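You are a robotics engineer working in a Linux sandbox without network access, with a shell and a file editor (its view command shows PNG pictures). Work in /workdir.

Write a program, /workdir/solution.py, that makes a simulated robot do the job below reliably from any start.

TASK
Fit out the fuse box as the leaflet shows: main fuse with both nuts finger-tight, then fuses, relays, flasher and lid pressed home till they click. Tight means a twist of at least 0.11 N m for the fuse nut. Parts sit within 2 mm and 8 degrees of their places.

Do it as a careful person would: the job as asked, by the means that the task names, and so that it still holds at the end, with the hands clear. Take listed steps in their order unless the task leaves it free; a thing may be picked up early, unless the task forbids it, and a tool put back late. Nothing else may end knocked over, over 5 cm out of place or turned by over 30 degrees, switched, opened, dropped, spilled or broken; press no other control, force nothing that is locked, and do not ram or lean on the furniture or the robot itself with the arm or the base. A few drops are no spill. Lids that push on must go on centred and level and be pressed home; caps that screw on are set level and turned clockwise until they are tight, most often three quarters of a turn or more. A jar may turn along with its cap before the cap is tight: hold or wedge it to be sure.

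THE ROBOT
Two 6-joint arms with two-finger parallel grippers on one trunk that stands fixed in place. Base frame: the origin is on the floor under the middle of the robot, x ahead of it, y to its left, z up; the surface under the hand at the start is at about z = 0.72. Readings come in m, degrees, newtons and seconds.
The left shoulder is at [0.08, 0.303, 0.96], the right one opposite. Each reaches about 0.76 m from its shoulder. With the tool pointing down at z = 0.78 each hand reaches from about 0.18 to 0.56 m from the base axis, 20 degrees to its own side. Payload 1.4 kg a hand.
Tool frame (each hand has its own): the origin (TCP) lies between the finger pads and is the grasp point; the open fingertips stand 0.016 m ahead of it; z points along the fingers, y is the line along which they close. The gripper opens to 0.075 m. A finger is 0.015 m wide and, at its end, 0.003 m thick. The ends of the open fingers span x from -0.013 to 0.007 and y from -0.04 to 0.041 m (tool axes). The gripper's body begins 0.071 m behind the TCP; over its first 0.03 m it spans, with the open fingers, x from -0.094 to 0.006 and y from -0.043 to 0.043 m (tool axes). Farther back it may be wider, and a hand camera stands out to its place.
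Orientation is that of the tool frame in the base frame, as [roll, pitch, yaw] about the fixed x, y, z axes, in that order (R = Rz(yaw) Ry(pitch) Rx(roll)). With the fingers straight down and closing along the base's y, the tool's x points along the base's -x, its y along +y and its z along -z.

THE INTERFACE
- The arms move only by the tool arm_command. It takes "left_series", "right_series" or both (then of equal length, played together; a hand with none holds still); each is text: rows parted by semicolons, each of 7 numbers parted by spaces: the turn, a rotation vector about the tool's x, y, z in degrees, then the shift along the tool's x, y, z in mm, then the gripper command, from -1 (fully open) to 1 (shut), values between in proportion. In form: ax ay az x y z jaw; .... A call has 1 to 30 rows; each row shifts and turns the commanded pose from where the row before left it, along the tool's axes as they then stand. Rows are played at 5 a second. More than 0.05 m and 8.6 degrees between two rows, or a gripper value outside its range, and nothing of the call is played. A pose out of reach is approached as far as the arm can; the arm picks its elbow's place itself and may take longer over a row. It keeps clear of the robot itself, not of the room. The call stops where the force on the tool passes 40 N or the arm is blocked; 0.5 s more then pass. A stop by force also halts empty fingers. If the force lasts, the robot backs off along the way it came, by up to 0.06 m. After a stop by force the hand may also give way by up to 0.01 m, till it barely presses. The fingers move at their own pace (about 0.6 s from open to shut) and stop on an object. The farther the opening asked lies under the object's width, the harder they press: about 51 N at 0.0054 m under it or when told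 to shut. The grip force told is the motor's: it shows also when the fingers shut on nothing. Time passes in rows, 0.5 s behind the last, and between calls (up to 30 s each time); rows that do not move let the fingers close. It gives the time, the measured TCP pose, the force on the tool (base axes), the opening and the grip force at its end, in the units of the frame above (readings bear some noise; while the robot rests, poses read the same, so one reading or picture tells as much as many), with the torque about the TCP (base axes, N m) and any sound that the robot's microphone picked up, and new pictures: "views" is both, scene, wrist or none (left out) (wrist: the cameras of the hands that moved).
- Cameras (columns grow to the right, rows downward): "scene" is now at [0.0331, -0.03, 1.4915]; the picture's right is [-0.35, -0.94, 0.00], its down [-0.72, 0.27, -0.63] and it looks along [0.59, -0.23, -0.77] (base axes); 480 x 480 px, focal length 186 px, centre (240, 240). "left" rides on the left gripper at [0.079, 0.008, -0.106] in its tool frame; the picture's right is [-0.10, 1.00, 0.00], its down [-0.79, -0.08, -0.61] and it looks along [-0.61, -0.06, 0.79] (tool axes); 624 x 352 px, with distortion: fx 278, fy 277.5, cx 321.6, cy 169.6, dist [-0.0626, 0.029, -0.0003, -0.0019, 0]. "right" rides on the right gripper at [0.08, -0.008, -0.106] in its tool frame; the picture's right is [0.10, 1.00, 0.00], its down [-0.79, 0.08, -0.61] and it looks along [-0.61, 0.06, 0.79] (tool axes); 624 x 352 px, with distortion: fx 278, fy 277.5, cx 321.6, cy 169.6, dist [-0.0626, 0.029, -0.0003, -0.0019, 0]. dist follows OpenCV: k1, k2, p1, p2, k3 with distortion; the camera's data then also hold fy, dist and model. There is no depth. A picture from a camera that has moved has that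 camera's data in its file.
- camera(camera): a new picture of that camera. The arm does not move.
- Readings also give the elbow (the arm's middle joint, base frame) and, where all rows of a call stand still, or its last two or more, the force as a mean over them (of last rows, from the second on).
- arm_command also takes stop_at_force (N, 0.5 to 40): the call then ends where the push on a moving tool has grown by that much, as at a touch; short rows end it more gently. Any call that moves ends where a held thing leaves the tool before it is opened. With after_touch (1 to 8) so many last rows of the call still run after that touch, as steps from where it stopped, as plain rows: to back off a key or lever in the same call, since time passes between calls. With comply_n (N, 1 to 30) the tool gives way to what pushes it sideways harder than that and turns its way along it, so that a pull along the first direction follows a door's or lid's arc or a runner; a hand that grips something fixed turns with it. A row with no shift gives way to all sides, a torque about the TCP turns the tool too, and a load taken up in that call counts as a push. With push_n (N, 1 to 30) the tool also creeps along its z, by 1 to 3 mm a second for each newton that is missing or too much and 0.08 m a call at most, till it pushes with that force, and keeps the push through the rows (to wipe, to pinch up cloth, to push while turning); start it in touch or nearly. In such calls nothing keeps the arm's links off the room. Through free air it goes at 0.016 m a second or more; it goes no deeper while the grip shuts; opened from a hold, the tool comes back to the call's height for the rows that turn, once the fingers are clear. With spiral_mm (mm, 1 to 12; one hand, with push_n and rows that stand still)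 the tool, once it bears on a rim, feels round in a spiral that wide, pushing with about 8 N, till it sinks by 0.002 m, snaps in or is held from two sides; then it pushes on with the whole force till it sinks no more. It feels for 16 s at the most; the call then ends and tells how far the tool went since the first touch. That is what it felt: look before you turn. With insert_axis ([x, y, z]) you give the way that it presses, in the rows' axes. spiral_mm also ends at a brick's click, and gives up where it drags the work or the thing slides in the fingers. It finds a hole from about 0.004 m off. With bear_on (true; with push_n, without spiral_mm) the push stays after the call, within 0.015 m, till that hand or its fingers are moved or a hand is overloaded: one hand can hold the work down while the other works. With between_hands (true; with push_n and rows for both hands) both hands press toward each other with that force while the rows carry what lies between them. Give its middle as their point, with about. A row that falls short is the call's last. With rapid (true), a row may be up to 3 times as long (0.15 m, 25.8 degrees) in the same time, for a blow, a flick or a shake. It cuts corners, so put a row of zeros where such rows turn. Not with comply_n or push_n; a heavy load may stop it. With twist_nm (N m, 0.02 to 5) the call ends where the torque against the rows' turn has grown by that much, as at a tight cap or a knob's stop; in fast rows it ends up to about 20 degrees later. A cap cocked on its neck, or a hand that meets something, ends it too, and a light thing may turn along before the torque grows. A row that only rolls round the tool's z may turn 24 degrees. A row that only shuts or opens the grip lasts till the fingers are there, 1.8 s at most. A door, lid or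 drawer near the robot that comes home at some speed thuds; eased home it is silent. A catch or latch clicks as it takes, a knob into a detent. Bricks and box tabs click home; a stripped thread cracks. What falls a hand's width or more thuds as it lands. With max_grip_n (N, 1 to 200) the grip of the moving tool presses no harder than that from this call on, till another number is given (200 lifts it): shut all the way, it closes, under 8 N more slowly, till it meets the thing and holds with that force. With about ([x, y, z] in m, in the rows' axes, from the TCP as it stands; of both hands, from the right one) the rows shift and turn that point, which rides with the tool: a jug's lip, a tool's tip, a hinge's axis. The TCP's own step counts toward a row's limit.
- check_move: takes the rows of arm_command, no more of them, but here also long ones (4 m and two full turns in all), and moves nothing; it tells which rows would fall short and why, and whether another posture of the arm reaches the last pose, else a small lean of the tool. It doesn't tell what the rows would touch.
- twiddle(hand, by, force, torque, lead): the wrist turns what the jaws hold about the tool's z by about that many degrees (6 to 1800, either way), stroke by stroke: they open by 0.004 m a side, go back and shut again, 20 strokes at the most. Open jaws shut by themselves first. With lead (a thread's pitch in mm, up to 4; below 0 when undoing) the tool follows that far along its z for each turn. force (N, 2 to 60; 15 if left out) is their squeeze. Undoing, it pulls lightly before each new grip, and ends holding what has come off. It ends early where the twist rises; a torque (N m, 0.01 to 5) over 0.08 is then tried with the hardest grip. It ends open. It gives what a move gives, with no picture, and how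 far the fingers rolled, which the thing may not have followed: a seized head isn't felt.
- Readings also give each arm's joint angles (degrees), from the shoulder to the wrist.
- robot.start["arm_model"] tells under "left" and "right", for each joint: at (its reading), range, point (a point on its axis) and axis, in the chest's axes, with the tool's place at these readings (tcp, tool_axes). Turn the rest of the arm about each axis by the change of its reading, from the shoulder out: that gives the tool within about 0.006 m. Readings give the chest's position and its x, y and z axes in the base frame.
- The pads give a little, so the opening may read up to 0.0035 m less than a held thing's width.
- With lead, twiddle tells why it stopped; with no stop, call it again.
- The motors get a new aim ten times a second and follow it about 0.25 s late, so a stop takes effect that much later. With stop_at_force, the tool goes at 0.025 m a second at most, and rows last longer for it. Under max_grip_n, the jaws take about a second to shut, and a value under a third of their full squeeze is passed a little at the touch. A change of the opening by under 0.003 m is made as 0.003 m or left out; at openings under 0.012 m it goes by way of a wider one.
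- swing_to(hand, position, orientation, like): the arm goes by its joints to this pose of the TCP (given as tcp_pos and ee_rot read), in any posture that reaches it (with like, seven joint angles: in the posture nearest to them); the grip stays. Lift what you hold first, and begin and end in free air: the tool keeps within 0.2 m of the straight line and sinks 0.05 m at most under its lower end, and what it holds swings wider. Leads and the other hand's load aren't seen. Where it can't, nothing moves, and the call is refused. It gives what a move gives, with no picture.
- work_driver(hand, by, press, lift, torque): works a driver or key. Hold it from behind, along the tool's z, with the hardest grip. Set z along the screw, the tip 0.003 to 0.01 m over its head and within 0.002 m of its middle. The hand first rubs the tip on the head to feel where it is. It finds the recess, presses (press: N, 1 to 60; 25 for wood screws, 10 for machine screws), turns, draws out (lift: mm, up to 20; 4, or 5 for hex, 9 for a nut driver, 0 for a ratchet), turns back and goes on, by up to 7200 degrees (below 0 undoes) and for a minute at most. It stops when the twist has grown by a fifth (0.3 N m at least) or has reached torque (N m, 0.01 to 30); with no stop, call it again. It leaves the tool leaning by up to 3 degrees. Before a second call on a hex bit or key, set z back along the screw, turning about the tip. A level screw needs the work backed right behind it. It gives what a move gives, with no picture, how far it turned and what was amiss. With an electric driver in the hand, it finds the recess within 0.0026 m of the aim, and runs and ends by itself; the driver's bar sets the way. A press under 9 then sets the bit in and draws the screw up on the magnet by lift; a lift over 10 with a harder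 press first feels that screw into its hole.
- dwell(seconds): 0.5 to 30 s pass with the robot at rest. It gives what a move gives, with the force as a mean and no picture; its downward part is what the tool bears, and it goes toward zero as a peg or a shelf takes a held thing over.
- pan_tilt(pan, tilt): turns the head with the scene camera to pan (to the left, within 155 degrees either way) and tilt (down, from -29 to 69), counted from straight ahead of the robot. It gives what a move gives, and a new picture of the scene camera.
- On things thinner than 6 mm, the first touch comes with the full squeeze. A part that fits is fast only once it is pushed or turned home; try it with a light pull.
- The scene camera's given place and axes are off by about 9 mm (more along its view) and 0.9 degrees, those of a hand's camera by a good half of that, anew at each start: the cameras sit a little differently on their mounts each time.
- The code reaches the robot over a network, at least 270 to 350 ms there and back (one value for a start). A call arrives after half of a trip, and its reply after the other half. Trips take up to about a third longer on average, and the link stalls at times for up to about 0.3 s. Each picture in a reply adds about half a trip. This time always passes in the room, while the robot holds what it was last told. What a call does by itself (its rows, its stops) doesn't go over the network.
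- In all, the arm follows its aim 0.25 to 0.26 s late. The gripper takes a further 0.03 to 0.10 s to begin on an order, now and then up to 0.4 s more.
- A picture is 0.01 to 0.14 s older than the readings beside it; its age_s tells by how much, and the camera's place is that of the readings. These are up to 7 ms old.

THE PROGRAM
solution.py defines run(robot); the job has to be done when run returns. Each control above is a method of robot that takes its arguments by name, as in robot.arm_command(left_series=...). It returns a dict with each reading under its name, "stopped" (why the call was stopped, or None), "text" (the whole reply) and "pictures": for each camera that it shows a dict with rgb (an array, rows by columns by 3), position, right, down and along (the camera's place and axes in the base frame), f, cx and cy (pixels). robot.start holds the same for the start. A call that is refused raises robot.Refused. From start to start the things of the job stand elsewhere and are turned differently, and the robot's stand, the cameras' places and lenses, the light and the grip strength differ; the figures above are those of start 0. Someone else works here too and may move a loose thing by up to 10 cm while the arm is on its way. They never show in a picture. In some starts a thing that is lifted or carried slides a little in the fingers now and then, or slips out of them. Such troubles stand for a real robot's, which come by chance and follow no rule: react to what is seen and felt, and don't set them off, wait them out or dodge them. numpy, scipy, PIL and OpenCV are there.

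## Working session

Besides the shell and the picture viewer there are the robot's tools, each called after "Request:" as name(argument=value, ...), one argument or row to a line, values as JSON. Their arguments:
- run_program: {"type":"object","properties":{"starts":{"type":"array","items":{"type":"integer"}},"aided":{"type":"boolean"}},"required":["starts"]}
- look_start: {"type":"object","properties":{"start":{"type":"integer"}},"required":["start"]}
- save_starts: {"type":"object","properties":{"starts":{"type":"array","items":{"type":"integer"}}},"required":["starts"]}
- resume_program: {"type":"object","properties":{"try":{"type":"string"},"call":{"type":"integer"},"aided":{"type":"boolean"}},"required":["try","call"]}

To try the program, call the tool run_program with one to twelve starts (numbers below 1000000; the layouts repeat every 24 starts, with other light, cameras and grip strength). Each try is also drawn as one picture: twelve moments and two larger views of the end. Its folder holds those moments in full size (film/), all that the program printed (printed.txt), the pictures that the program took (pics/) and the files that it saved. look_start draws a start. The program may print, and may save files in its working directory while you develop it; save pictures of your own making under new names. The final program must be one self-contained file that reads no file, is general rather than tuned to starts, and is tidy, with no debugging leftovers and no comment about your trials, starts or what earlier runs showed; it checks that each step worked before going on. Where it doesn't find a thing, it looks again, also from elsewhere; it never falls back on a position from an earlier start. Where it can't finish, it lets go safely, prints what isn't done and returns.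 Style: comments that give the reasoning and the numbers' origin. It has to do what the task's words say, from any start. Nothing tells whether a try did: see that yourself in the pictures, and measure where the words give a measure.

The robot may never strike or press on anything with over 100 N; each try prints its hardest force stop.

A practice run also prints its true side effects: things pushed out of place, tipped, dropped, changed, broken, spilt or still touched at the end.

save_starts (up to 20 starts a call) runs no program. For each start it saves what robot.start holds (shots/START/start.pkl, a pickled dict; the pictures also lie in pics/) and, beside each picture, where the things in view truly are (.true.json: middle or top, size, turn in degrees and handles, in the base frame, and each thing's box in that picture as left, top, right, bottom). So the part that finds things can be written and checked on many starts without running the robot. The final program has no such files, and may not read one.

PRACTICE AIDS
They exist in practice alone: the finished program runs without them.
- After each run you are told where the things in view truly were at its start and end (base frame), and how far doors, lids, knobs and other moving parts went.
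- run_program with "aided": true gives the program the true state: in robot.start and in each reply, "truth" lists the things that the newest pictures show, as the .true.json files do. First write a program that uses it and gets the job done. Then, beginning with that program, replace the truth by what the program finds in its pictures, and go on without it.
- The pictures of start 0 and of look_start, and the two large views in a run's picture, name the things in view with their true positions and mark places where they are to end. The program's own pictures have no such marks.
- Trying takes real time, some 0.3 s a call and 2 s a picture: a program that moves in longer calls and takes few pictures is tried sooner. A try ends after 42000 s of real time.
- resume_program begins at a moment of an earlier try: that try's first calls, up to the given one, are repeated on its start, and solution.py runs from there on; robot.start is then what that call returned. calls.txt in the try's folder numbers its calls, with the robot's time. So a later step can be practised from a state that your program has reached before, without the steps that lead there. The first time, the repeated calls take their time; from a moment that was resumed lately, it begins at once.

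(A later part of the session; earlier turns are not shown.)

```bash
cd /workdir && cat src/s4v_vision.py src/s6_find.py
```

```text
# ---------------------------------------------------------------- finding things in pictures
# Colours are told as logarithms against the bench's own colour, which cancels the light and the
# camera's cast: red over green, green over blue, brightness.

PALETTE = {"red": [(0.94, -0.02, -0.4), (0.6, -0.07, -0.1)], "pink": [(0.37, -0.32, 0.25)],
           "blue": [(-0.67, -0.62, -0.15), (-0.46, -0.63, -0.25), (-0.33, -0.45, 0.1)], "green": [(-0.77, 0.35, -0.25), (-0.5, 0.18, 0.0)],
           "yellow": [(0.08, 0.99, 0.0), (0.04, 0.62, 0.1)], "warm": [(0.12, 0.2, 0.1), (0.3, 0.25, -0.1), (0.1, 0.35, -0.2)],
           "neutral": [(-0.02, -0.08, -1.3), (-0.07, -0.17, -0.8), (-0.07, -0.17, -0.3), (-0.07, -0.16, 0.2)],
           "bench": [(0.0, 0.0, 0.1), (0.0, 0.0, -0.45)], "flange": [(-0.31, -0.27, -0.6)]}
BRIGHTNESS_WEIGHT = 0.12        # shadows change brightness eight times as much as they change hue
PRINTED = ("relay", "flasher", "cartridge")        # parts whose pose is read from their print
LETTERING = 0.06                # a cartridge's lettering darkens the middle of its head by more than this


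def classify(view, bench, flanges):
    """For each colour, a map from 1 (surely not) to 255 (surely so); 128 where nothing is seen.
    The masks tell where the bench and the box's flanges should be.  The light changes from place to place."""
    logs = np.log(cv2.GaussianBlur(view.rgb, (0, 0), 0.6).astype(np.float32) + 8)
    logs -= np.median(logs[bench if bench.sum() > 500 else view.free > 0][::7], 0)
    plain = (bench & (np.ptp(logs, axis=2) < 0.2))[::8, ::8, None].astype(np.float32)
    light = cv2.GaussianBlur(logs[::8, ::8] * plain, (0, 0), 6) / (cv2.GaussianBlur(plain, (0, 0), 6)[..., None] + 0.05)
    logs -= cv2.resize(light, logs.shape[1::-1])
    planes = logs[..., 0] - logs[..., 1], logs[..., 1] - logs[..., 2], logs.mean(2)
    distances = np.sqrt([np.min([(planes[0] - a) ** 2 + (planes[1] - b) ** 2 + (BRIGHTNESS_WEIGHT * (planes[2] - c)) ** 2
                                 for a, b, c in samples], 0) for samples in PALETTE.values()])
    distances[-1] += ~flanges
    best, second = np.partition(distances, 1, axis=0)[:2]
    maps = {"dark": -5 * (planes[2] + 0.3), "shade": planes[2] / 2}
    for name, own in zip(list(PALETTE)[:-2], distances):
        rival = np.where(own == best, second, best)
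        maps[name] = 2.5 * (rival - own) / (rival + own)
    view.colours = {name: (128.5 + np.clip(values, -1, 1) * view.free * 127).astype(np.uint8) for name, values in maps.items()}


def evidence(views, points, colours):
    """For a grid of points, how surely they have each colour (-1 to 1); near and steep views count most."""
    total, weights = np.zeros((len(colours),) + points.shape[:2]), 1.0
    for view in views:
        rays = (points - view.centre).astype(np.float32)
        uv = view.pixels(rays @ view.T[:3, :3].astype(np.float32))
        weight = view.sample(uv, view.free) * (rays @ view.T[:3, 2] > 0) * rays[..., 2] ** 2 / (rays ** 2).sum(-1) ** 2.5
        total += weight * np.array([view.colour(uv, colour) for colour in colours])
        weights = weights + weight
    return (total / weights).astype(np.float32)


def coverage(shape, T, views):
    """For each of the shape's colours and the poses T: its area in the pictures, and how much of that
    has the colour and has not."""
    sums = np.zeros((3, len(shape.skin), len(T)))
    ends = np.array([shape.solids[0].corners.min(0), shape.solids[0].corners.max(0)], np.float32)
    for view in views:
        M = (inv(view.T) @ T).astype(np.float32)
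        towards = -np.einsum("nij,ni->nj", M[:, :3, :3], M[:, :3, 3])
        towards /= np.linalg.norm(towards, axis=1, keepdims=True)
        for k, (colour, (points, normals)) in enumerate(shape.skin.items()):
            area = (towards @ normals.T).clip(0)
            some = area.any(0)
            points, area = points[some], area[:, some]
            if k > 0:        # pins may lie behind the body
                reach = (ends[:, None, None] - points) / (towards[:, None] + 1e-9)
                area *= reach.min(0).max(-1).clip(0) > reach.max(0).min(-1)
            if len(points):
                match = area * view.colour(view.pixels(points @ M[:, :3, :3].transpose(0, 2, 1) + M[:, None, :3, 3]), colour)
                sums[:, k] += area.sum(1), match.clip(0).sum(1), -match.clip(None, 0).sum(1)
    return sums


def agreement(shape, T, views):
    _, right, wrong = coverage(shape, T, views)
    return (right - wrong).sum(0)


def overlap(shape, T, views):
    """How well a pose accounts for a patch of colour, from 0 to 1: the colour fills it and ends at it,
    and the pins are where they should be.  What is unseen counts half against it."""
    size = 1 + min(0.5, 10 * MM / np.ptp(np.vstack([points for points, _ in shape.skin.values()]), axis=0).max())
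    area, right, wrong = coverage(shape, np.array([T, T @ np.diag([size, size, size, 1])]), views) + 1e-9
    filled = (2 * right / (area + right + wrong))[:, 0]
    own, wider = right.sum(0)
    beyond = np.clip((wider * size ** 2 - own) / (own * (size ** 2 - 1)), 0, 1)
    pins = 0.6 if shape.solids[0].colour == "neutral" else 0.2        # much else is grey
    return filled[0] * (1 - pins * max(0, 1 - filled[-1] / 0.4)) * (1 - beyond)


def evolve(score, T, spread, rounds=5, count=100):
    """Random search for the pose that scores best, from the poses T, along the base's axes."""
    random = np.random.default_rng(0)
    values = score(T)
    for k in range(rounds):
        best = np.argsort(-values)[:6]
        d = random.normal(size=(count, 6)) * spread * 0.62 ** k
        parents = T[best[np.arange(count) % len(best)]]
        children = poses(parents[:, :3, 3] + d[:, :3], Rotation.from_rotvec(d[:, 3:]).as_matrix() @ parents[:, :3, :3])
        T, values = np.concatenate([T[best], children]), np.r_[values[best], score(children)]
    return T[values.argmax()]


def visible_edges(shape, T, view, covers):
    """The shape's edge points that the view shows, their directions, and weights: an outline is
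    seen more surely than a crease."""
    points, directions, one, two = shape.edges
    eye = apply(inv(T), view.centre)
    front = [((eye - points) * n).sum(1) > 0 for n in (one, two)]
    weights = np.where(front[0] != front[1], 1.0, 0.4 * (front[0] & ((one * two).sum(1) < 0.7)))
    keep = np.flatnonzero(weights)
    for solid, S in [(solid, T) for solid in shape.solids] + list(covers):
        keep = keep[~solid.hides(apply(inv(S) @ T, points[keep]), apply(inv(S), view.centre))]
    if len(keep):
        keep = keep[view.sample(view.project(apply(T, points[keep]))[None], view.free)[0] > 0]
    return points[keep], directions[keep], weights[keep]


def edge_profiles(view, T, points, directions, offsets):
    """The pictures' contrast across the edges, at the given offsets in pixels."""
    uv = view.project(apply(T, points))
    along = view.project(apply(T, points + 0.1 * MM * directions)) - uv
    along /= np.linalg.norm(along, axis=1, keepdims=True) + 1e-12
    across = along[:, ::-1] * (1, -1)
    line = uv[:, None] + across[:, None] * offsets[:, None]
    step = sum(np.sqrt(view.sample(line + (k * along + 0.6 * side * across)[:, None]) + 4) * side for k in (-1, 0, 1) for side in (-1, 1))
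    return uv, across, np.linalg.norm(step, axis=2) / 3


def fit_edges(shape, T, views, spread, axes=np.eye(3), covers=(), reach=3.0):
    """Draws a pose onto the edges in the pictures.  `spread` tells how far it may be off, along and
    about `axes`.  Returns the pose and the mean contrast along the edges."""
    F = pose(T[:3, 3], axes)
    offsets = np.arange(-2.5 * reach, 2.5 * reach + 0.1, 0.5)

    def place(x):
        return F @ pose(x[:3] * spread[:3], rot(x[3:] * spread[3:])) @ inv(F) @ T

    x, contrast = np.zeros(6), 0.0
    for widths in (reach * np.array([1, 1, 0.7, 0.7]), np.array([1.4, 1.4, 1.0, 1.0, 1.0])):
        here, rows = place(x), []
        for view in views:
            points, directions, weights = visible_edges(shape, here, view, covers)
            if len(points):
                uv, across, profiles = edge_profiles(view, here, points, directions, offsets)
                J = [((view.project(apply(place(x + 0.01 * e), points)) - uv) * across).sum(1) * 100 for e in np.eye(6)]
                rows.append(np.c_[np.transpose(J), weights, profiles])
        if not rows:
            return T, 0.0
        J, weights, profiles = np.hsplit(np.vstack(rows), [6, 7])
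        start, weights = x.copy(), weights[:, 0]
        for width in np.repeat(widths, 2):
            gap = offsets - (J @ (x - start))[:, None]
            pull = profiles ** 3 * np.exp(-0.5 * (gap / width) ** 2)
            strength = np.cbrt(pull.max(1))
            w = weights * np.minimum(strength / (np.median(strength) + 1e-9), 1) ** 2 / width ** 2
            error = (pull * gap).sum(1) / (pull.sum(1) + 1e-12)
            x += np.linalg.solve(J.T * w @ J + np.eye(6), J.T @ (w * error) - x)
        contrast = np.average(np.minimum(strength, 1.5), weights=weights)
    return place(x), contrast


def face_print(kind, T, views, sign=1):
    """The print on a part's head (or foot) as a picture of 0.5 mm cells: how much lighter than their
    surroundings the cells are, and how much darker.  None if no view shows that face well."""
    steps = np.arange(-40, 41) * 0.5 * MM
    face = apply(T, grid(steps, steps, sign * kind.half[2]))
    best = 0, None
    for view in views:
        ray = view.centre - face[40, 40]
        slant = sign * unit(ray) @ T[:3, 2]
        shown = view.sample(view.project(apply(T, grid(*np.outer(kind.half[:2], (-0.6, 0, 0.6)), sign * kind.half[2]))), view.free).min()
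        if slant > 0.3 and shown > 0.9 and ray @ view.T[:3, 2] < 0:
            best = max(best, (slant / np.linalg.norm(ray), view), key=lambda item: item[0])
    if best[0] < 2.0:        # coarser than some 2 mm a pixel
        return None
    grey = np.log(cv2.GaussianBlur(best[1].sample(best[1].project(face)).max(-1), (0, 0), 1.0) + 8)
    return [cv2.morphologyEx(grey, operation, np.ones((15, 15))) for operation in (cv2.MORPH_TOPHAT, cv2.MORPH_BLACKHAT)]


def read_print(kind, T, views):
    """Turns a pose to suit the print: a relay's white bar marks its front, the line on the flasher
    runs across its pins, and only its lettering tells a cartridge's head from its foot."""
    head = face_print(kind, T, views) if kind.name in PRINTED else None
    x, y, _ = np.moveaxis(grid(*[np.arange(-35, 36) * 0.5] * 2), -1, 0)

    def match(image, mask):
        return cv2.matchTemplate(image, (mask / np.abs(mask).sum()).astype(np.float32), cv2.TM_CCORR).max()

    if kind.name == "cartridge":
        ends = [None if end is None else match(end[1], (np.abs(x) < 2) & (np.abs(y) < 4)) for end in (head, face_print(kind, T, views, -1))]
        log('print', kind.colour, *['-' if e is None else '%.3f' % e for e in ends])  #DBG
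        head, foot = (LETTERING if end is None else end for end in ends)
        return T @ turn(x=np.pi * (foot > head))
    if head is None:
        return T
    if kind.name == "relay":
        bar = (np.abs(y) < 8) * (1.0 * (np.abs(x + 11) < 1.7) - (np.abs(x + 5.5) < 1.7))
        log('print', kind.colour, np.array([match(head[0], np.rot90(bar, k)) for k in range(4)]))  #DBG
        return T @ turn(z=np.pi / 2 * np.argmax([match(head[0], np.rot90(bar, k)) for k in range(4)]))
    angles = np.arange(-90, 90, 1.5) * DEG
    lines = [np.exp(-(x * np.cos(a) + y * np.sin(a)) ** 2 / 1.5) * (x * x + y * y < 81) for a in angles]
    log('print flasher', angles[np.argmax([match(head[1], line) for line in lines])] / DEG, max([match(head[1], line) for line in lines]))  #DBG
    return T @ turn(z=angles[np.argmax([match(head[1], line) for line in lines])])


# ---------------------------------------------------------------- finding the parts

SEARCH_ORDER = ("lid", "main", "relay", "flasher", "cartridge", "blade", "nut")     # a large part's pins must not pass for a small part


def local_peaks(values, radius, count, least):
    """The rows and columns of the highest local maxima."""
    top = cv2.dilate(values, np.ones((2 * radius + 1,) * 2))
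    places = np.argwhere((values == top) & (values > least))
    return places[np.argsort(-values[tuple(places.T)])[:count]]


class Finder(Room):
    def fingers(self):
        return [(Solid(corners / MM, None), hand.tool()) for hand in self.hands for corners in finger_solids(hand.opening)]

    def paint(self, view, wanted=None):
        """Works out the colours of a picture.  Known things that share a part's colour count as unseen."""
        def clear_of(T, *bodies):
            return view.outside([apply(T, fill(cuboid(body.corners.min(0), body.corners.max(0)), 0.05)) for body in bodies], 1)

        lid = self.parts[-1]
        view.free = view.free * clear_of(np.eye(4), PLATE)
        if self.leaflet is not None:
            view.free = view.free * clear_of(self.leaflet, LEAFLET)
        case, block = clear_of(self.box, CASE, *BOLTS, *POSTS), clear_of(self.box, BLOCK)
        bench = 1 - clear_of(self.box, brick((-280, -500, -29), (190, 300, -28), None))
        classify(view, bench * view.free * case * block > 0, clear_of(self.box, FLANGES) == 0)
        haze = 1 if lid.T is None or lid is wanted else clear_of(lid.T, lid.kind.shape.solids[1])
        for colour, seen in ("dark", case * block), ("neutral", case * haze), ("warm", block):
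            view.colours[colour][seen == 0] = 128

    def level(self, points):
        """Height of whatever lies under the points, loose things aside."""
        flat, height = apply(inv(self.box), points)[..., :2], np.full(np.shape(points)[:-1], self.bench)
        for body in FLANGES, CASE, BLOCK:
            low, high = body.corners.min(0), body.corners.max(0)
            height[((flat > low[:2]) & (flat < high[:2])).all(-1)] = self.box[2, 3] + high[2]
        return height

    def showing(self, views, point, size, count=3):
        """The views that show a thing of this size at `point` best: whole, near and steep."""
        spots, ranked = point + cuboid((-size, -size, 0), (size, size, size / 2)) * 1.3, []
        for view in views:
            ray, share = view.centre - point, view.sample(view.project(spots)[None], view.free).mean()
            hidden = any(body.hides(apply(inv(self.box), point[None]), apply(inv(self.box), view.centre))[0] for body in (CASE, BLOCK))
            if ray @ view.T[:3, 2] < 0 and share > 0.7 and not hidden:
                ranked.append((ray @ ray / ray[2] / share ** 4, view))
        ranked.sort(key=lambda item: item[0])
        return [view for rank, view in ranked[:count] if rank < 2.5 * ranked[0][0]]

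    def find_leaflet(self, views):
        """The leaflet's foot is a long white strip."""
        for view in views:
            self.paint(view)
        cell = 2 * MM
        xs, ys = np.arange(0.1, 0.34, cell), np.arange(-0.4, 0.5, cell)
        paper = evidence(views, apply(self.box, grid(xs, ys, -BOX_HEIGHT)), ["neutral"])[0]

        def draw(yaw):
            x, y, _ = np.moveaxis(apply(turn(z=-yaw), grid(np.arange(-30, 31) * cell, np.arange(-125, 126) * cell)), -1, 0)
            return np.where((x > 0) & (np.abs(y) < 0.21), 1, -1).astype(np.float32) * (np.abs(x) < 0.016) * (np.abs(y) < 0.245)

        _, yaw, row, column = best_matches(paper, draw, np.arange(-10, 10.1, 0.5) * DEG)[0]
        self.leaflet = self.box @ shift(xs[row], ys[column], -BOX_HEIGHT) @ turn(z=yaw) @ LEAFLET_LEAN

    def fit_resting(self, kind, up, point, views):
        """The pose near `point` at which a part that lies with `up` upward best explains the views."""
        score = functools.partial(agreement, kind.shape, views=views)
        x, y, yaw = combinations(point[0] + np.array([-3, 3]) * MM, point[1] + np.array([-3, 3]) * MM, np.arange(0, 360, 15) * DEG)
        T = kind.resting(up, x, y, yaw, self.level(point))
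        if kind.name == "flasher":        # it may have rolled
            T = np.concatenate([T @ turn(z=roll * DEG) for roll in (0, 45, 90, 135)])
        T = evolve(score, T, np.array([2, 2, 0, 0, 0, 8]) * U6)
        around = self.level(point + cuboid((-1, -1, 0), (1, 1, 0)) * kind.shape.high.max() * 1.3) - self.bench
        if kind.name != "lid" and ((around > 1 * MM) & (around < 20 * MM)).any():        # it may lean on a flange, or stand in a slot of the block
            return self.sharpen(kind, evolve(score, T[None], np.array([1.5, 1.5, 3, 10, 10, 5]) * U6, 7), views, [2, 2, 2, 8, 8, 8])
        return self.sharpen(kind, T, views, [2, 2, 0.1, 0.1, 0.1, 8])

    def sharpen(self, kind, T, views, spread):
        """Draws the pose onto the edges; returns how well it then fits, and the pose."""
        sharp, _ = fit_edges(kind.shape, T, views, spread * U6, reach=6 if kind.name == "lid" else 3)
        before, after = overlap(kind.shape, T, views), overlap(kind.shape, sharp, views)
        return (after, sharp) if after > before - 0.12 else (before, T)

    def candidates(self, kind, views, points, plane, any_face):
        """Scores and poses of the likeliest parts of a kind; `plane` is the evidence of its colour at `points`."""
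        width = np.prod(kind.half) ** (1 / 3) / np.linalg.norm(points[1, 0] - points[0, 0])
        blobs = cv2.GaussianBlur(plane.clip(0), (0, 0), 0.6 * width) - cv2.GaussianBlur(plane.clip(0), (0, 0), 1.5 * width)
        options = []
        for row, column in local_peaks(blobs, int(1.5 * width), 9 if kind.colour in ("neutral", "dark") else 5, 0.08):
            seen = self.showing(views, points[row, column], kind.half.max())
            if seen and points[row, column, 0] > 0.17 and not self.occupied(points[row, column]):
                fits = [self.fit_resting(kind, kind.ups[0], points[row, column], seen)]
                if 0.2 < fits[0][0] < 0.6 and kind.colour not in ("neutral", "dark") or any_face:
                    fits += [(score - 0.1, T) for up in kind.ups[1:] for score, T in [self.fit_resting(kind, up, points[row, column], seen)]]
                options.append(max(fits, key=lambda fit: fit[0]))
        return [(score, T) for score, T in options if self.possible(kind, T)]

    def possible(self, kind, T):
        """Whether a part can lie there: on the bench, which begins at x = 0.17.  Black things may pass
        for the lid's handle, but then the lid would be inside a fixture."""
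        points = apply(shift(z=6 * MM) @ T, kind.shape.edges[0]).astype(np.float32)
        return T[0, 3] > 0.18 and (kind.name != "lid" or clearances(np.eye(4)[None], points, 0 * points[:, 0], self.solids(self.parts))[0] > -5 * MM)

    def occupied(self, point):
        return any(np.all(np.abs(apply(inv(S), point)) < half + 3 * MM) for part in self.parts if part.T is not None
                   for body in part.kind.shape.solids for S, half in [bounds(body, part.T)])

    def detect(self, views, least, any_face=False):
        """Places those parts that are missing and that the views show with a score over `least`."""
        for view in views:
            self.paint(view)
        ground = apply(self.box, grid(np.arange(-0.32, 0.32, 2 * MM), np.arange(-0.56, 0.56, 2 * MM)))
        ground[..., 2] = self.level(ground)
        for name in SEARCH_ORDER:
            kinds = list(dict.fromkeys(part.kind for part in self.parts if part.T is None and part.kind.name == name))
            if not kinds:
                continue
            points = ground + (0, 0, kinds[0].resting(kinds[0].ups[0], 0, 0, 0.0, 0)[2, 3] + 1 * MM)
            planes = evidence(views, points, [kind.colour for kind in kinds])
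            options = [(*option, kind) for kind, plane in zip(kinds, planes) for option in self.candidates(kind, views, points, plane, any_face)]
            for score, T, kind in sorted(options, key=lambda option: -option[0]):
                part = next((part for part in self.parts if part.T is None and part.kind is kind), None)
                log('cand', kind.colour, name, '%.2f' % score, apply(inv(self.box), T[:3, 3]) / MM, part is not None and not self.occupied(T[:3, 3]))  #DBG
                if part is not None and score > least and not self.occupied(T[:3, 3]):
                    part.T, part.score = read_print(kind, T, views), score
            if name == "lid":
                for view in views:
                    self.paint(view)
            if name == "relay":
                self.sort_relays(views)

    def sort_relays(self, views):
        """The horn relay is black and the pump relay grey."""
        pair = [part for part in self.parts if part.kind is KINDS["neutral relay"] and part.T is not None and not part.fitted]
        seen = [self.showing(views, part.T[:3, 3], 14 * MM) for part in pair]
        if len(pair) == 2 and all(seen):
            horn, pump = (np.median([view.colour(view.project(apply(part.T, cuboid([-0.006] * 3, [0.006] * 3)))[None], "shade") for view in own])
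                          for part, own in zip(pair, seen))
            log('shades %.2f %.2f' % (horn, pump))  #DBG
            if horn > pump:
                pair[0].T, pair[1].T = pair[1].T, pair[0].T

    def survey(self, step=0.0):
        """Views of the whole bench around the box; `step` shifts them."""
        places = [(x, y) for x in (-0.22, -0.11, 0.0, 0.1, 0.19) for y in (0.27, 0.1, -0.07, -0.24, -0.41)] + [(-0.08, 0.44), (0.1, 0.44)]
        return self.pictures([(apply(self.box, (x - step / 2, y + step, -BOX_HEIGHT)), -UP) for x, y in places], 0.26)

    def close_looks(self, parts):
        """Near views of parts; of those with print on their head, from both ends."""
        return self.pictures([(part.T[:3, 3], unit(-UP + side * part.T[:3, 2] * (1, 1, 0))) for part in parts
                              for side in ((0.8, -0.8) if part.kind.name in PRINTED else (0,))], 0.17)

    def confirm(self, views, any_face):
        """Takes near views of all that might be a missing part, and places those that hold up."""
        for _ in range(2):
            missing = [part for part in self.parts if part.T is None]
            self.detect(views, 0.15, any_face)
            guessed = [part for part in missing if part.T is not None]
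            if guessed:
                views += self.close_looks(guessed)
                for part in guessed:
                    part.T = None
                self.detect(views, 0.33, any_face)
            if not guessed or all(part.T is not None for part in missing):
                break

    def search(self, wanted, near=None):
        """Finds the wanted parts: first around the point `near`, then all over the bench."""
        if near is not None:
            spots = near * (1, 1, 0) + self.bench * UP + np.array([(-0.05, 0, 0), (0.05, 0.04, 0), (0.05, -0.04, 0)])
            self.confirm(self.pictures([(spot, -UP) for spot in spots], 0.24), True)
        for step in (0.0, 0.08, -0.05):
            if any(part.T is None for part in wanted):
                views = self.survey(step)
                if self.leaflet is None:
                    self.find_leaflet(views)
                self.confirm(views, near is not None or step != 0)
        for part in wanted: log('FOUND', part.name, *(() if part.T is None else ('%.2f' % part.score, part.T[:3, 3], part.T[2, :3])))  #DBG

    def locate(self, part, view, read=True):
        """Corrects a lying part's pose by a near view; returns how well it is seen there."""
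        self.paint(view, part)
        T = evolve(functools.partial(agreement, part.kind.shape, views=[view]), part.T[None], np.array([2.5, 2.5, 0, 0, 0, 6]) * U6)
        score, T = self.sharpen(part.kind, T, [view], [2, 2, 0.5, 0.5, 0.5, 8])
        log('locate', part.name, '%.2f' % score, (T - part.T)[:3, 3] / MM, rotvec(T[:3, :3] @ part.T[:3, :3].T) / DEG); shot(view, [(part.kind.shape, T)], 'loc %.2f' % score)  #DBG
        if score > 0.25:
            part.T = read_print(part.kind, T, [view]) if read else T
        return score

    def in_hand(self, hand, views, spread):
        """Corrects the pose of the held part; `spread` is along and about the tool's axes (mm, degrees)."""
        kind, tool = hand.load.kind, hand.tool()
        T, contrast = fit_edges(kind.shape, tool @ hand.grip, views, spread * U6, tool[:3, :3], self.fingers(), 4)
        T = read_print(kind, T, views) if kind.name == "flasher" else T
        log('in hand', '%.2f' % contrast, (inv(tool) @ T - hand.grip)[:3, 3] / MM, rotvec((inv(tool) @ T @ inv(hand.grip))[:3, :3]) / DEG); [shot(v, [(kind.shape, T)], 'hand') for v in views]  #DBG
        hand.grip = inv(tool) @ T

    def box_in(self, view):
        """The box's pose as a picture has it."""
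        covers = [(part.kind, part.T) for part in self.parts if part.fitted]
        if view.hand.load is not None:
            covers.append((view.hand.load.kind, view.tool @ view.hand.grip))
        box = sight_box(view, self.box, [apply(inv(self.box) @ T, body.corners) for kind, T in covers
                                         for body in kind.shape.solids[:1 if kind.name == "lid" else None]])     # the lid is clear
        if box is None: log('no box')  #DBG
        return self.box if box is None else box
```

```bash
cd /workdir; sed -n '/checkpoint found/,$p' runs/031_start22/log.txt | cut -c1-200 | head -60; grep -n "reach\|fall" runs/031_start22/trace.txt | cut -c1-420 | head -5
```

```text
[222 106 629] checkpoint found
[222 106 629] PICK flasher left [0.45 0.89 0.  ] [-0.89  0.45  0.  ] 30 0 0.0210 0.0437
[225 107 642] locate flasher 0.40 [ 0.48  2.09 -0.93] [-0.01 -0.37 -2.7 ]
[225 107 642] print flasher 0.0 0.78136003
[228 107 647] TROUBLE the left arm was stopped: None
[237 110 676] cand neutral flasher 0.70 [-230.69 -128.05  -14.11] True
[237 110 676] cand neutral flasher 0.53 [-243.75   52.17  -14.1 ] False
[237 110 676] cand neutral flasher 0.17 [-193.02    5.05   -4.15] False
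[241 112 686] cand neutral flasher 0.65 [-229.19 -128.49  -14.15] True
[241 112 686] cand neutral flasher 0.54 [-127.16  240.1   -14.09] False
[241 112 686] cand neutral flasher 0.53 [-243.75   52.17  -14.1 ] False
[241 112 686] cand neutral flasher 0.17 [-193.02    5.05   -4.15] False
[241 112 686] FOUND flasher 0.65 [ 0.21 -0.16  0.73] [ 0.  1. -0.]
[241 112 686] PICK flasher right [ 0.  1. -0.] [0. 0. 1.] -20 0 0.0210 0.0530
[244 112 699] rebase refused
[244 112 699] TROUBLE the right arm was stopped: None
[244 112 699] rebase refused
[252 115 718] cand neutral flasher 0.62 [-228.56 -131.97  -14.17] True
[252 115 718] cand neutral flasher 0.41 [-245.23   55.01  -14.1 ] False
[256 117 729] cand neutral flasher 0.62 [-228.15 -129.57  -14.16] True
[256 117 729] cand neutral flasher 0.28 [-247.32   58.19  -14.11] False
[256 117 729] cand neutral flasher 0.10 [-191.67    1.87   -4.15] False
[256 117 729] FOUND flasher 0.62 [ 0.21 -0.16  0.73] [0. 1. 0.]
[256 117 729] PICK flasher right [0. 1. 0.] [0. 0. 1.] -20 0 0.0210 0.0530
[259 117 741] rebase refused
[259 117 741] TROUBLE the right arm was stopped: None
[259 117 741] rebase refused
[267 120 760] cand neutral flasher 0.62 [-228.68 -132.32  -14.14] True
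[267 120 760] cand neutral flasher 0.30 [-247.58   57.54  -14.11] False
[267 120 760] cand neutral flasher 0.10 [-191.15    3.19   -4.15] False
[271 122 770] cand neutral flasher 0.54 [-226.32 -131.2   -14.2 ] True
[271 122 770] cand neutral flasher 0.34 [-244.23   49.18  -14.11] False
[271 122 770] cand neutral flasher 0.10 [-191.15    3.19   -4.15] False
[271 122 770] FOUND flasher 0.54 [ 0.21 -0.16  0.73] [0. 1. 0.]
[271 122 770] PICK flasher right [0. 1. 0.] [0. 0. 1.] -40 0 0.0210 0.0530
[274 122 782] rebase refused
[274 122 782] TROUBLE the right arm was stopped: None
[274 122 782] rebase refused
[282 125 800] cand neutral flasher 0.61 [-228.64 -132.37  -14.11] True
[282 125 800] cand neutral flasher 0.41 [-244.93   54.38  -14.1 ] False
[286 127 811] cand neutral flasher 0.61 [-228.37 -131.96  -14.12] True
[286 127 811] cand neutral flasher 0.41 [-244.93   54.38  -14.1 ] False
[286 127 811] cand neutral flasher 0.12 [-190.14   -0.08   -4.15] False
[286 127 811] FOUND flasher 0.61 [ 0.21 -0.16  0.73] [ 0.  1. -0.]
[286 127 811] PICK flasher right [ 0.  1. -0.] [0. 0. 1.] -40 0 0.0210 0.0530
[288 127 822] rebase refused
[288 127 822] TROUBLE the right arm was stopped: None
[288 127 822] rebase refused
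[296 130 840] cand neutral flasher 0.63 [-228.61 -132.06  -14.16] True
[296 130 840] cand neutral flasher 0.34 [-242.97   48.18  -14.09] False
[296 130 840] cand neutral flasher 0.13 [-174.97  -11.51  -14.12] False
[300 132 851] cand neutral flasher 0.63 [-228.15 -131.32  -14.15] True
[300 132 851] cand neutral flasher 0.34 [-242.97   48.18  -14.09] False
[300 132 851] cand neutral flasher 0.13 [-174.97  -11.51  -14.12] False
[300 132 851] FOUND flasher 0.63 [ 0.21 -0.16  0.73] [ 0.  1. -0.]
[300 132 851] PICK flasher right [ 0.  1. -0.] [0. 0. 1.] -40 0 0.0210 0.0530
[302 132 861] rebase refused
[302 132 861] TROUBLE the right arm was stopped: None
[302 132 861] RESULT flasher False
[302 132 861] checkpoint done flasher
227:227 645.7 435/49 send l tip [ 211.75 -158.47  738.01] q [  65.11   70.41   45.12   77.22   61.51 -114.91] F [ 0.6 -0.8  0.3] M [-0.04  0.01  0.01] op 0.0439 0.1  left hand out of reach, approached as far as the arm can: row 3 (row 3: the arm would meet the robot's body; short by 0.027 m and 3.0 degrees)
244:244 699.3 465/53 send r tip [ 199.71 -147.81  795.72] q [ 19.33   3.39 151.01  27.12  71.58  79.79] F [ 1.9  0.6 -0.7] M [-0.02  0.01  0.05] op 0.053 0.0  right hand out of reach, approached as far as the arm can: row 6 (row 6: the arm would meet the robot's body; short by 0.002 m and 4.0 degrees)
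259:259 741.3 492/57 send r tip [ 197.61 -146.2   795.1 ] q [ 21.02   4.27 149.68  27.98  72.53  76.68] F [ 2.3  1.1 -0.2] M [-0.03  0.03 -0.01] op 0.053 0.2  right hand out of reach, approached as far as the arm can: row 4 (row 4: the arm would meet the robot's body; short by 0.001 m and 4.0 degrees)
274:274 782.0 519/60 send r tip [ 199.85 -151.93  789.91] q [  3.76  17.01 153.4   19.3   54.58  66.93] F [ 1.1  0.4 -1.6] M [-0.01 -0.02  0.02] op 0.053 0.0  right hand out of reach, approached as far as the arm can: row 1 (row 1: the arm would meet the robot's body; short by 0.002 m and 5.0 degrees)
288:288 821.6 556/63 send r tip [ 195.35 -151.4   787.97] q [  5.59  17.99 151.58  21.29  55.79  62.32] F [ 1.2  0.3 -2. ] M [-0.04  0.05  0.03] op 0.053 0.0  right hand out of reach, approached as far as the arm can: row 30 (row 30: the arm would meet the robot's body; short by 0.002 m and 5.0 degrees)
```

View /workdir/runs/031_start22/film.png

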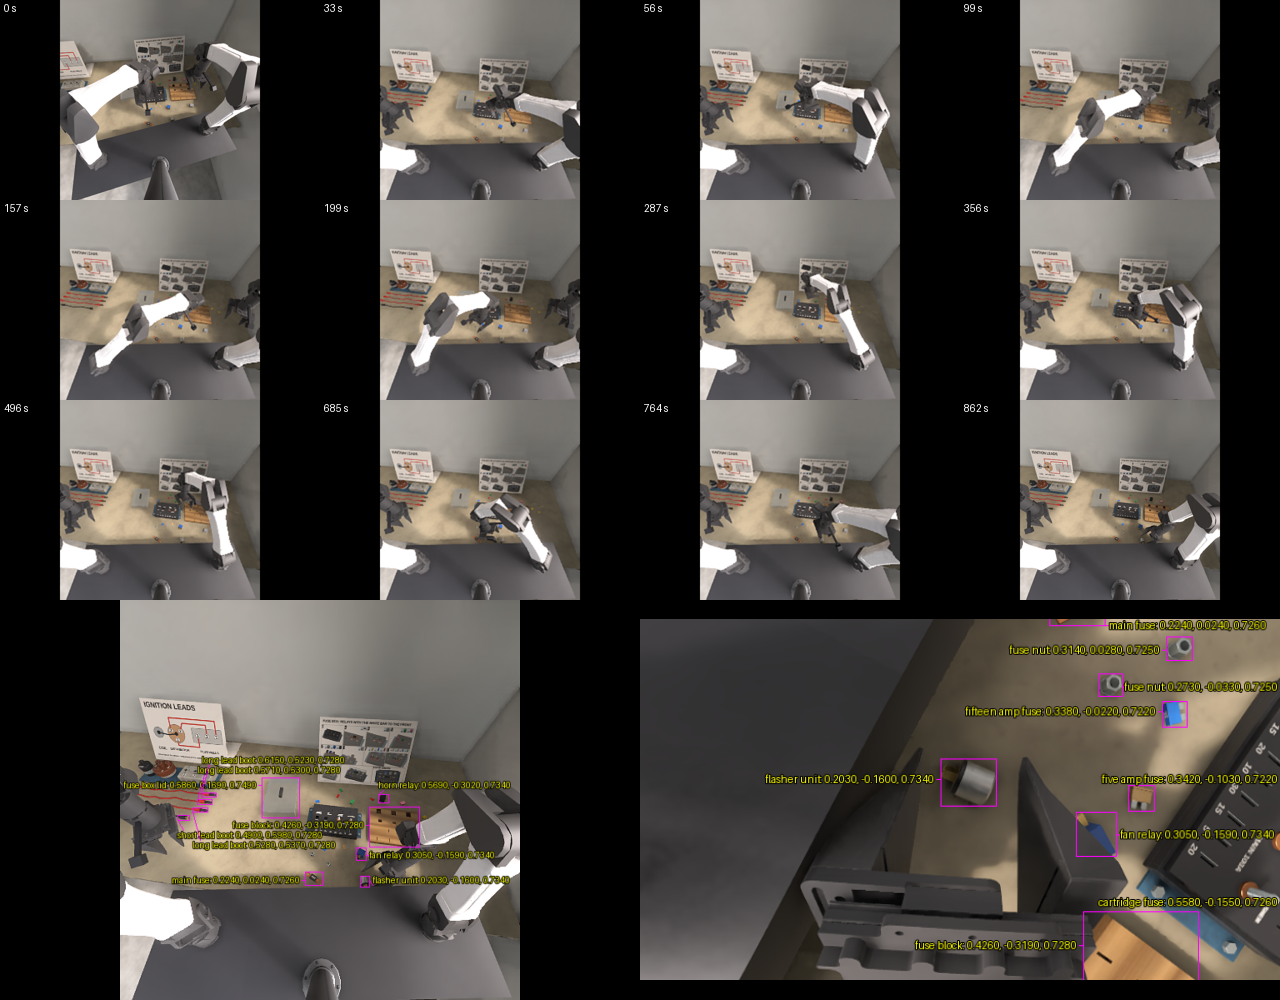

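```bash
cd /workdir && cat runs/*/trace.txt 2>/dev/null | grep -o "(row [0-9]*: [^;]*" | sed 's/(row [0-9]*: //' | sort | uniq -c; grep -h "would meet" runs/*/trace.txt | sed -e 's/F \[.*op/op/' -e 's/hand out of reach, approached as far as the arm can//' | cut -d' ' -f5- | cut -c1-230 | tail -32
```

```text
      1 the arm can't take that pose from this posture
      2 the arm would meet the other arm
     11 the arm would meet the robot's body
l tip [191.3  377.83 843.82] q [-28.99   1.   133.94  57.13 102.22  58.28] op 0.0749 0.0  left : row 21 (row 21: the arm would meet the robot's body; short by 0.008 m and 1.0 degrees)
l tip [483.78 129.71 907.26] q [ 24.47  45.79  52.82  73.33  91.01 -23.08] op 0.0749 0.1  left : row 16 (row 16: the arm would meet the other arm; short by 0.031 m and 5.0 degrees)
r tip [477.27 -65.22 763.47] q [  35.31   50.81   77.5    49.4    91.42 -109.23] op 0.0222 0.2  right : row 1 (row 1: the arm would meet the other arm; short by 0.006 m and 1.0 degrees)
l tip [179.54 -16.34 778.94] q [47.77 51.61 92.48 59.   56.88 51.54] op 0.0659 0.0  left : row 1 (row 1: the arm would meet the robot's body; short by 0.008 m and 1.0 degrees)
l tip [179.59 -15.18 779.93] q [47.63 51.61 92.41 59.49 56.9  51.48] op 0.0659 0.1  left : row 2 (row 2: the arm would meet the robot's body; short by 0.008 m and 0.0 degrees)
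l tip [ 211.75 -158.47  738.01] q [  65.11   70.41   45.12   77.22   61.51 -114.91] op 0.0439 0.1  left : row 3 (row 3: the arm would meet the robot's body; short by 0.027 m and 3.0 degrees)
r tip [ 199.71 -147.81  795.72] q [ 19.33   3.39 151.01  27.12  71.58  79.79] op 0.053 0.0  right : row 6 (row 6: the arm would meet the robot's body; short by 0.002 m and 4.0 degrees)
r tip [ 197.61 -146.2   795.1 ] q [ 21.02   4.27 149.68  27.98  72.53  76.68] op 0.053 0.2  right : row 4 (row 4: the arm would meet the robot's body; short by 0.001 m and 4.0 degrees)
r tip [ 199.85 -151.93  789.91] q [  3.76  17.01 153.4   19.3   54.58  66.93] op 0.053 0.0  right : row 1 (row 1: the arm would meet the robot's body; short by 0.002 m and 5.0 degrees)
r tip [ 195.35 -151.4   787.97] q [  5.59  17.99 151.58  21.29  55.79  62.32] op 0.053 0.0  right : row 30 (row 30: the arm would meet the robot's body; short by 0.002 m and 5.0 degrees)
r tip [ 196.3  -152.27  788.25] q [  4.63  17.79 152.39  20.51  55.31  63.9 ] op 0.053 0.0  right : row 30 (row 30: the arm would meet the robot's body; short by 0.002 m and 4.0 degrees)
r tip [241.3  -16.23 719.21] q [ 56.48  42.8  104.99  31.4   88.52  10.9 ] op 0.0302 0.0  right : row 3 (row 3: the arm would meet the robot's body; short by 0.007 m and 1.0 degrees)
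l tip [229.88 -41.93 760.31] q [ 56.26  31.78 115.07  20.68  58.61 -75.8 ] op 0.0252 57.4  left : row 3 (row 3: the arm would meet the robot's body; short by 0.006 m and 0.0 degrees)
```

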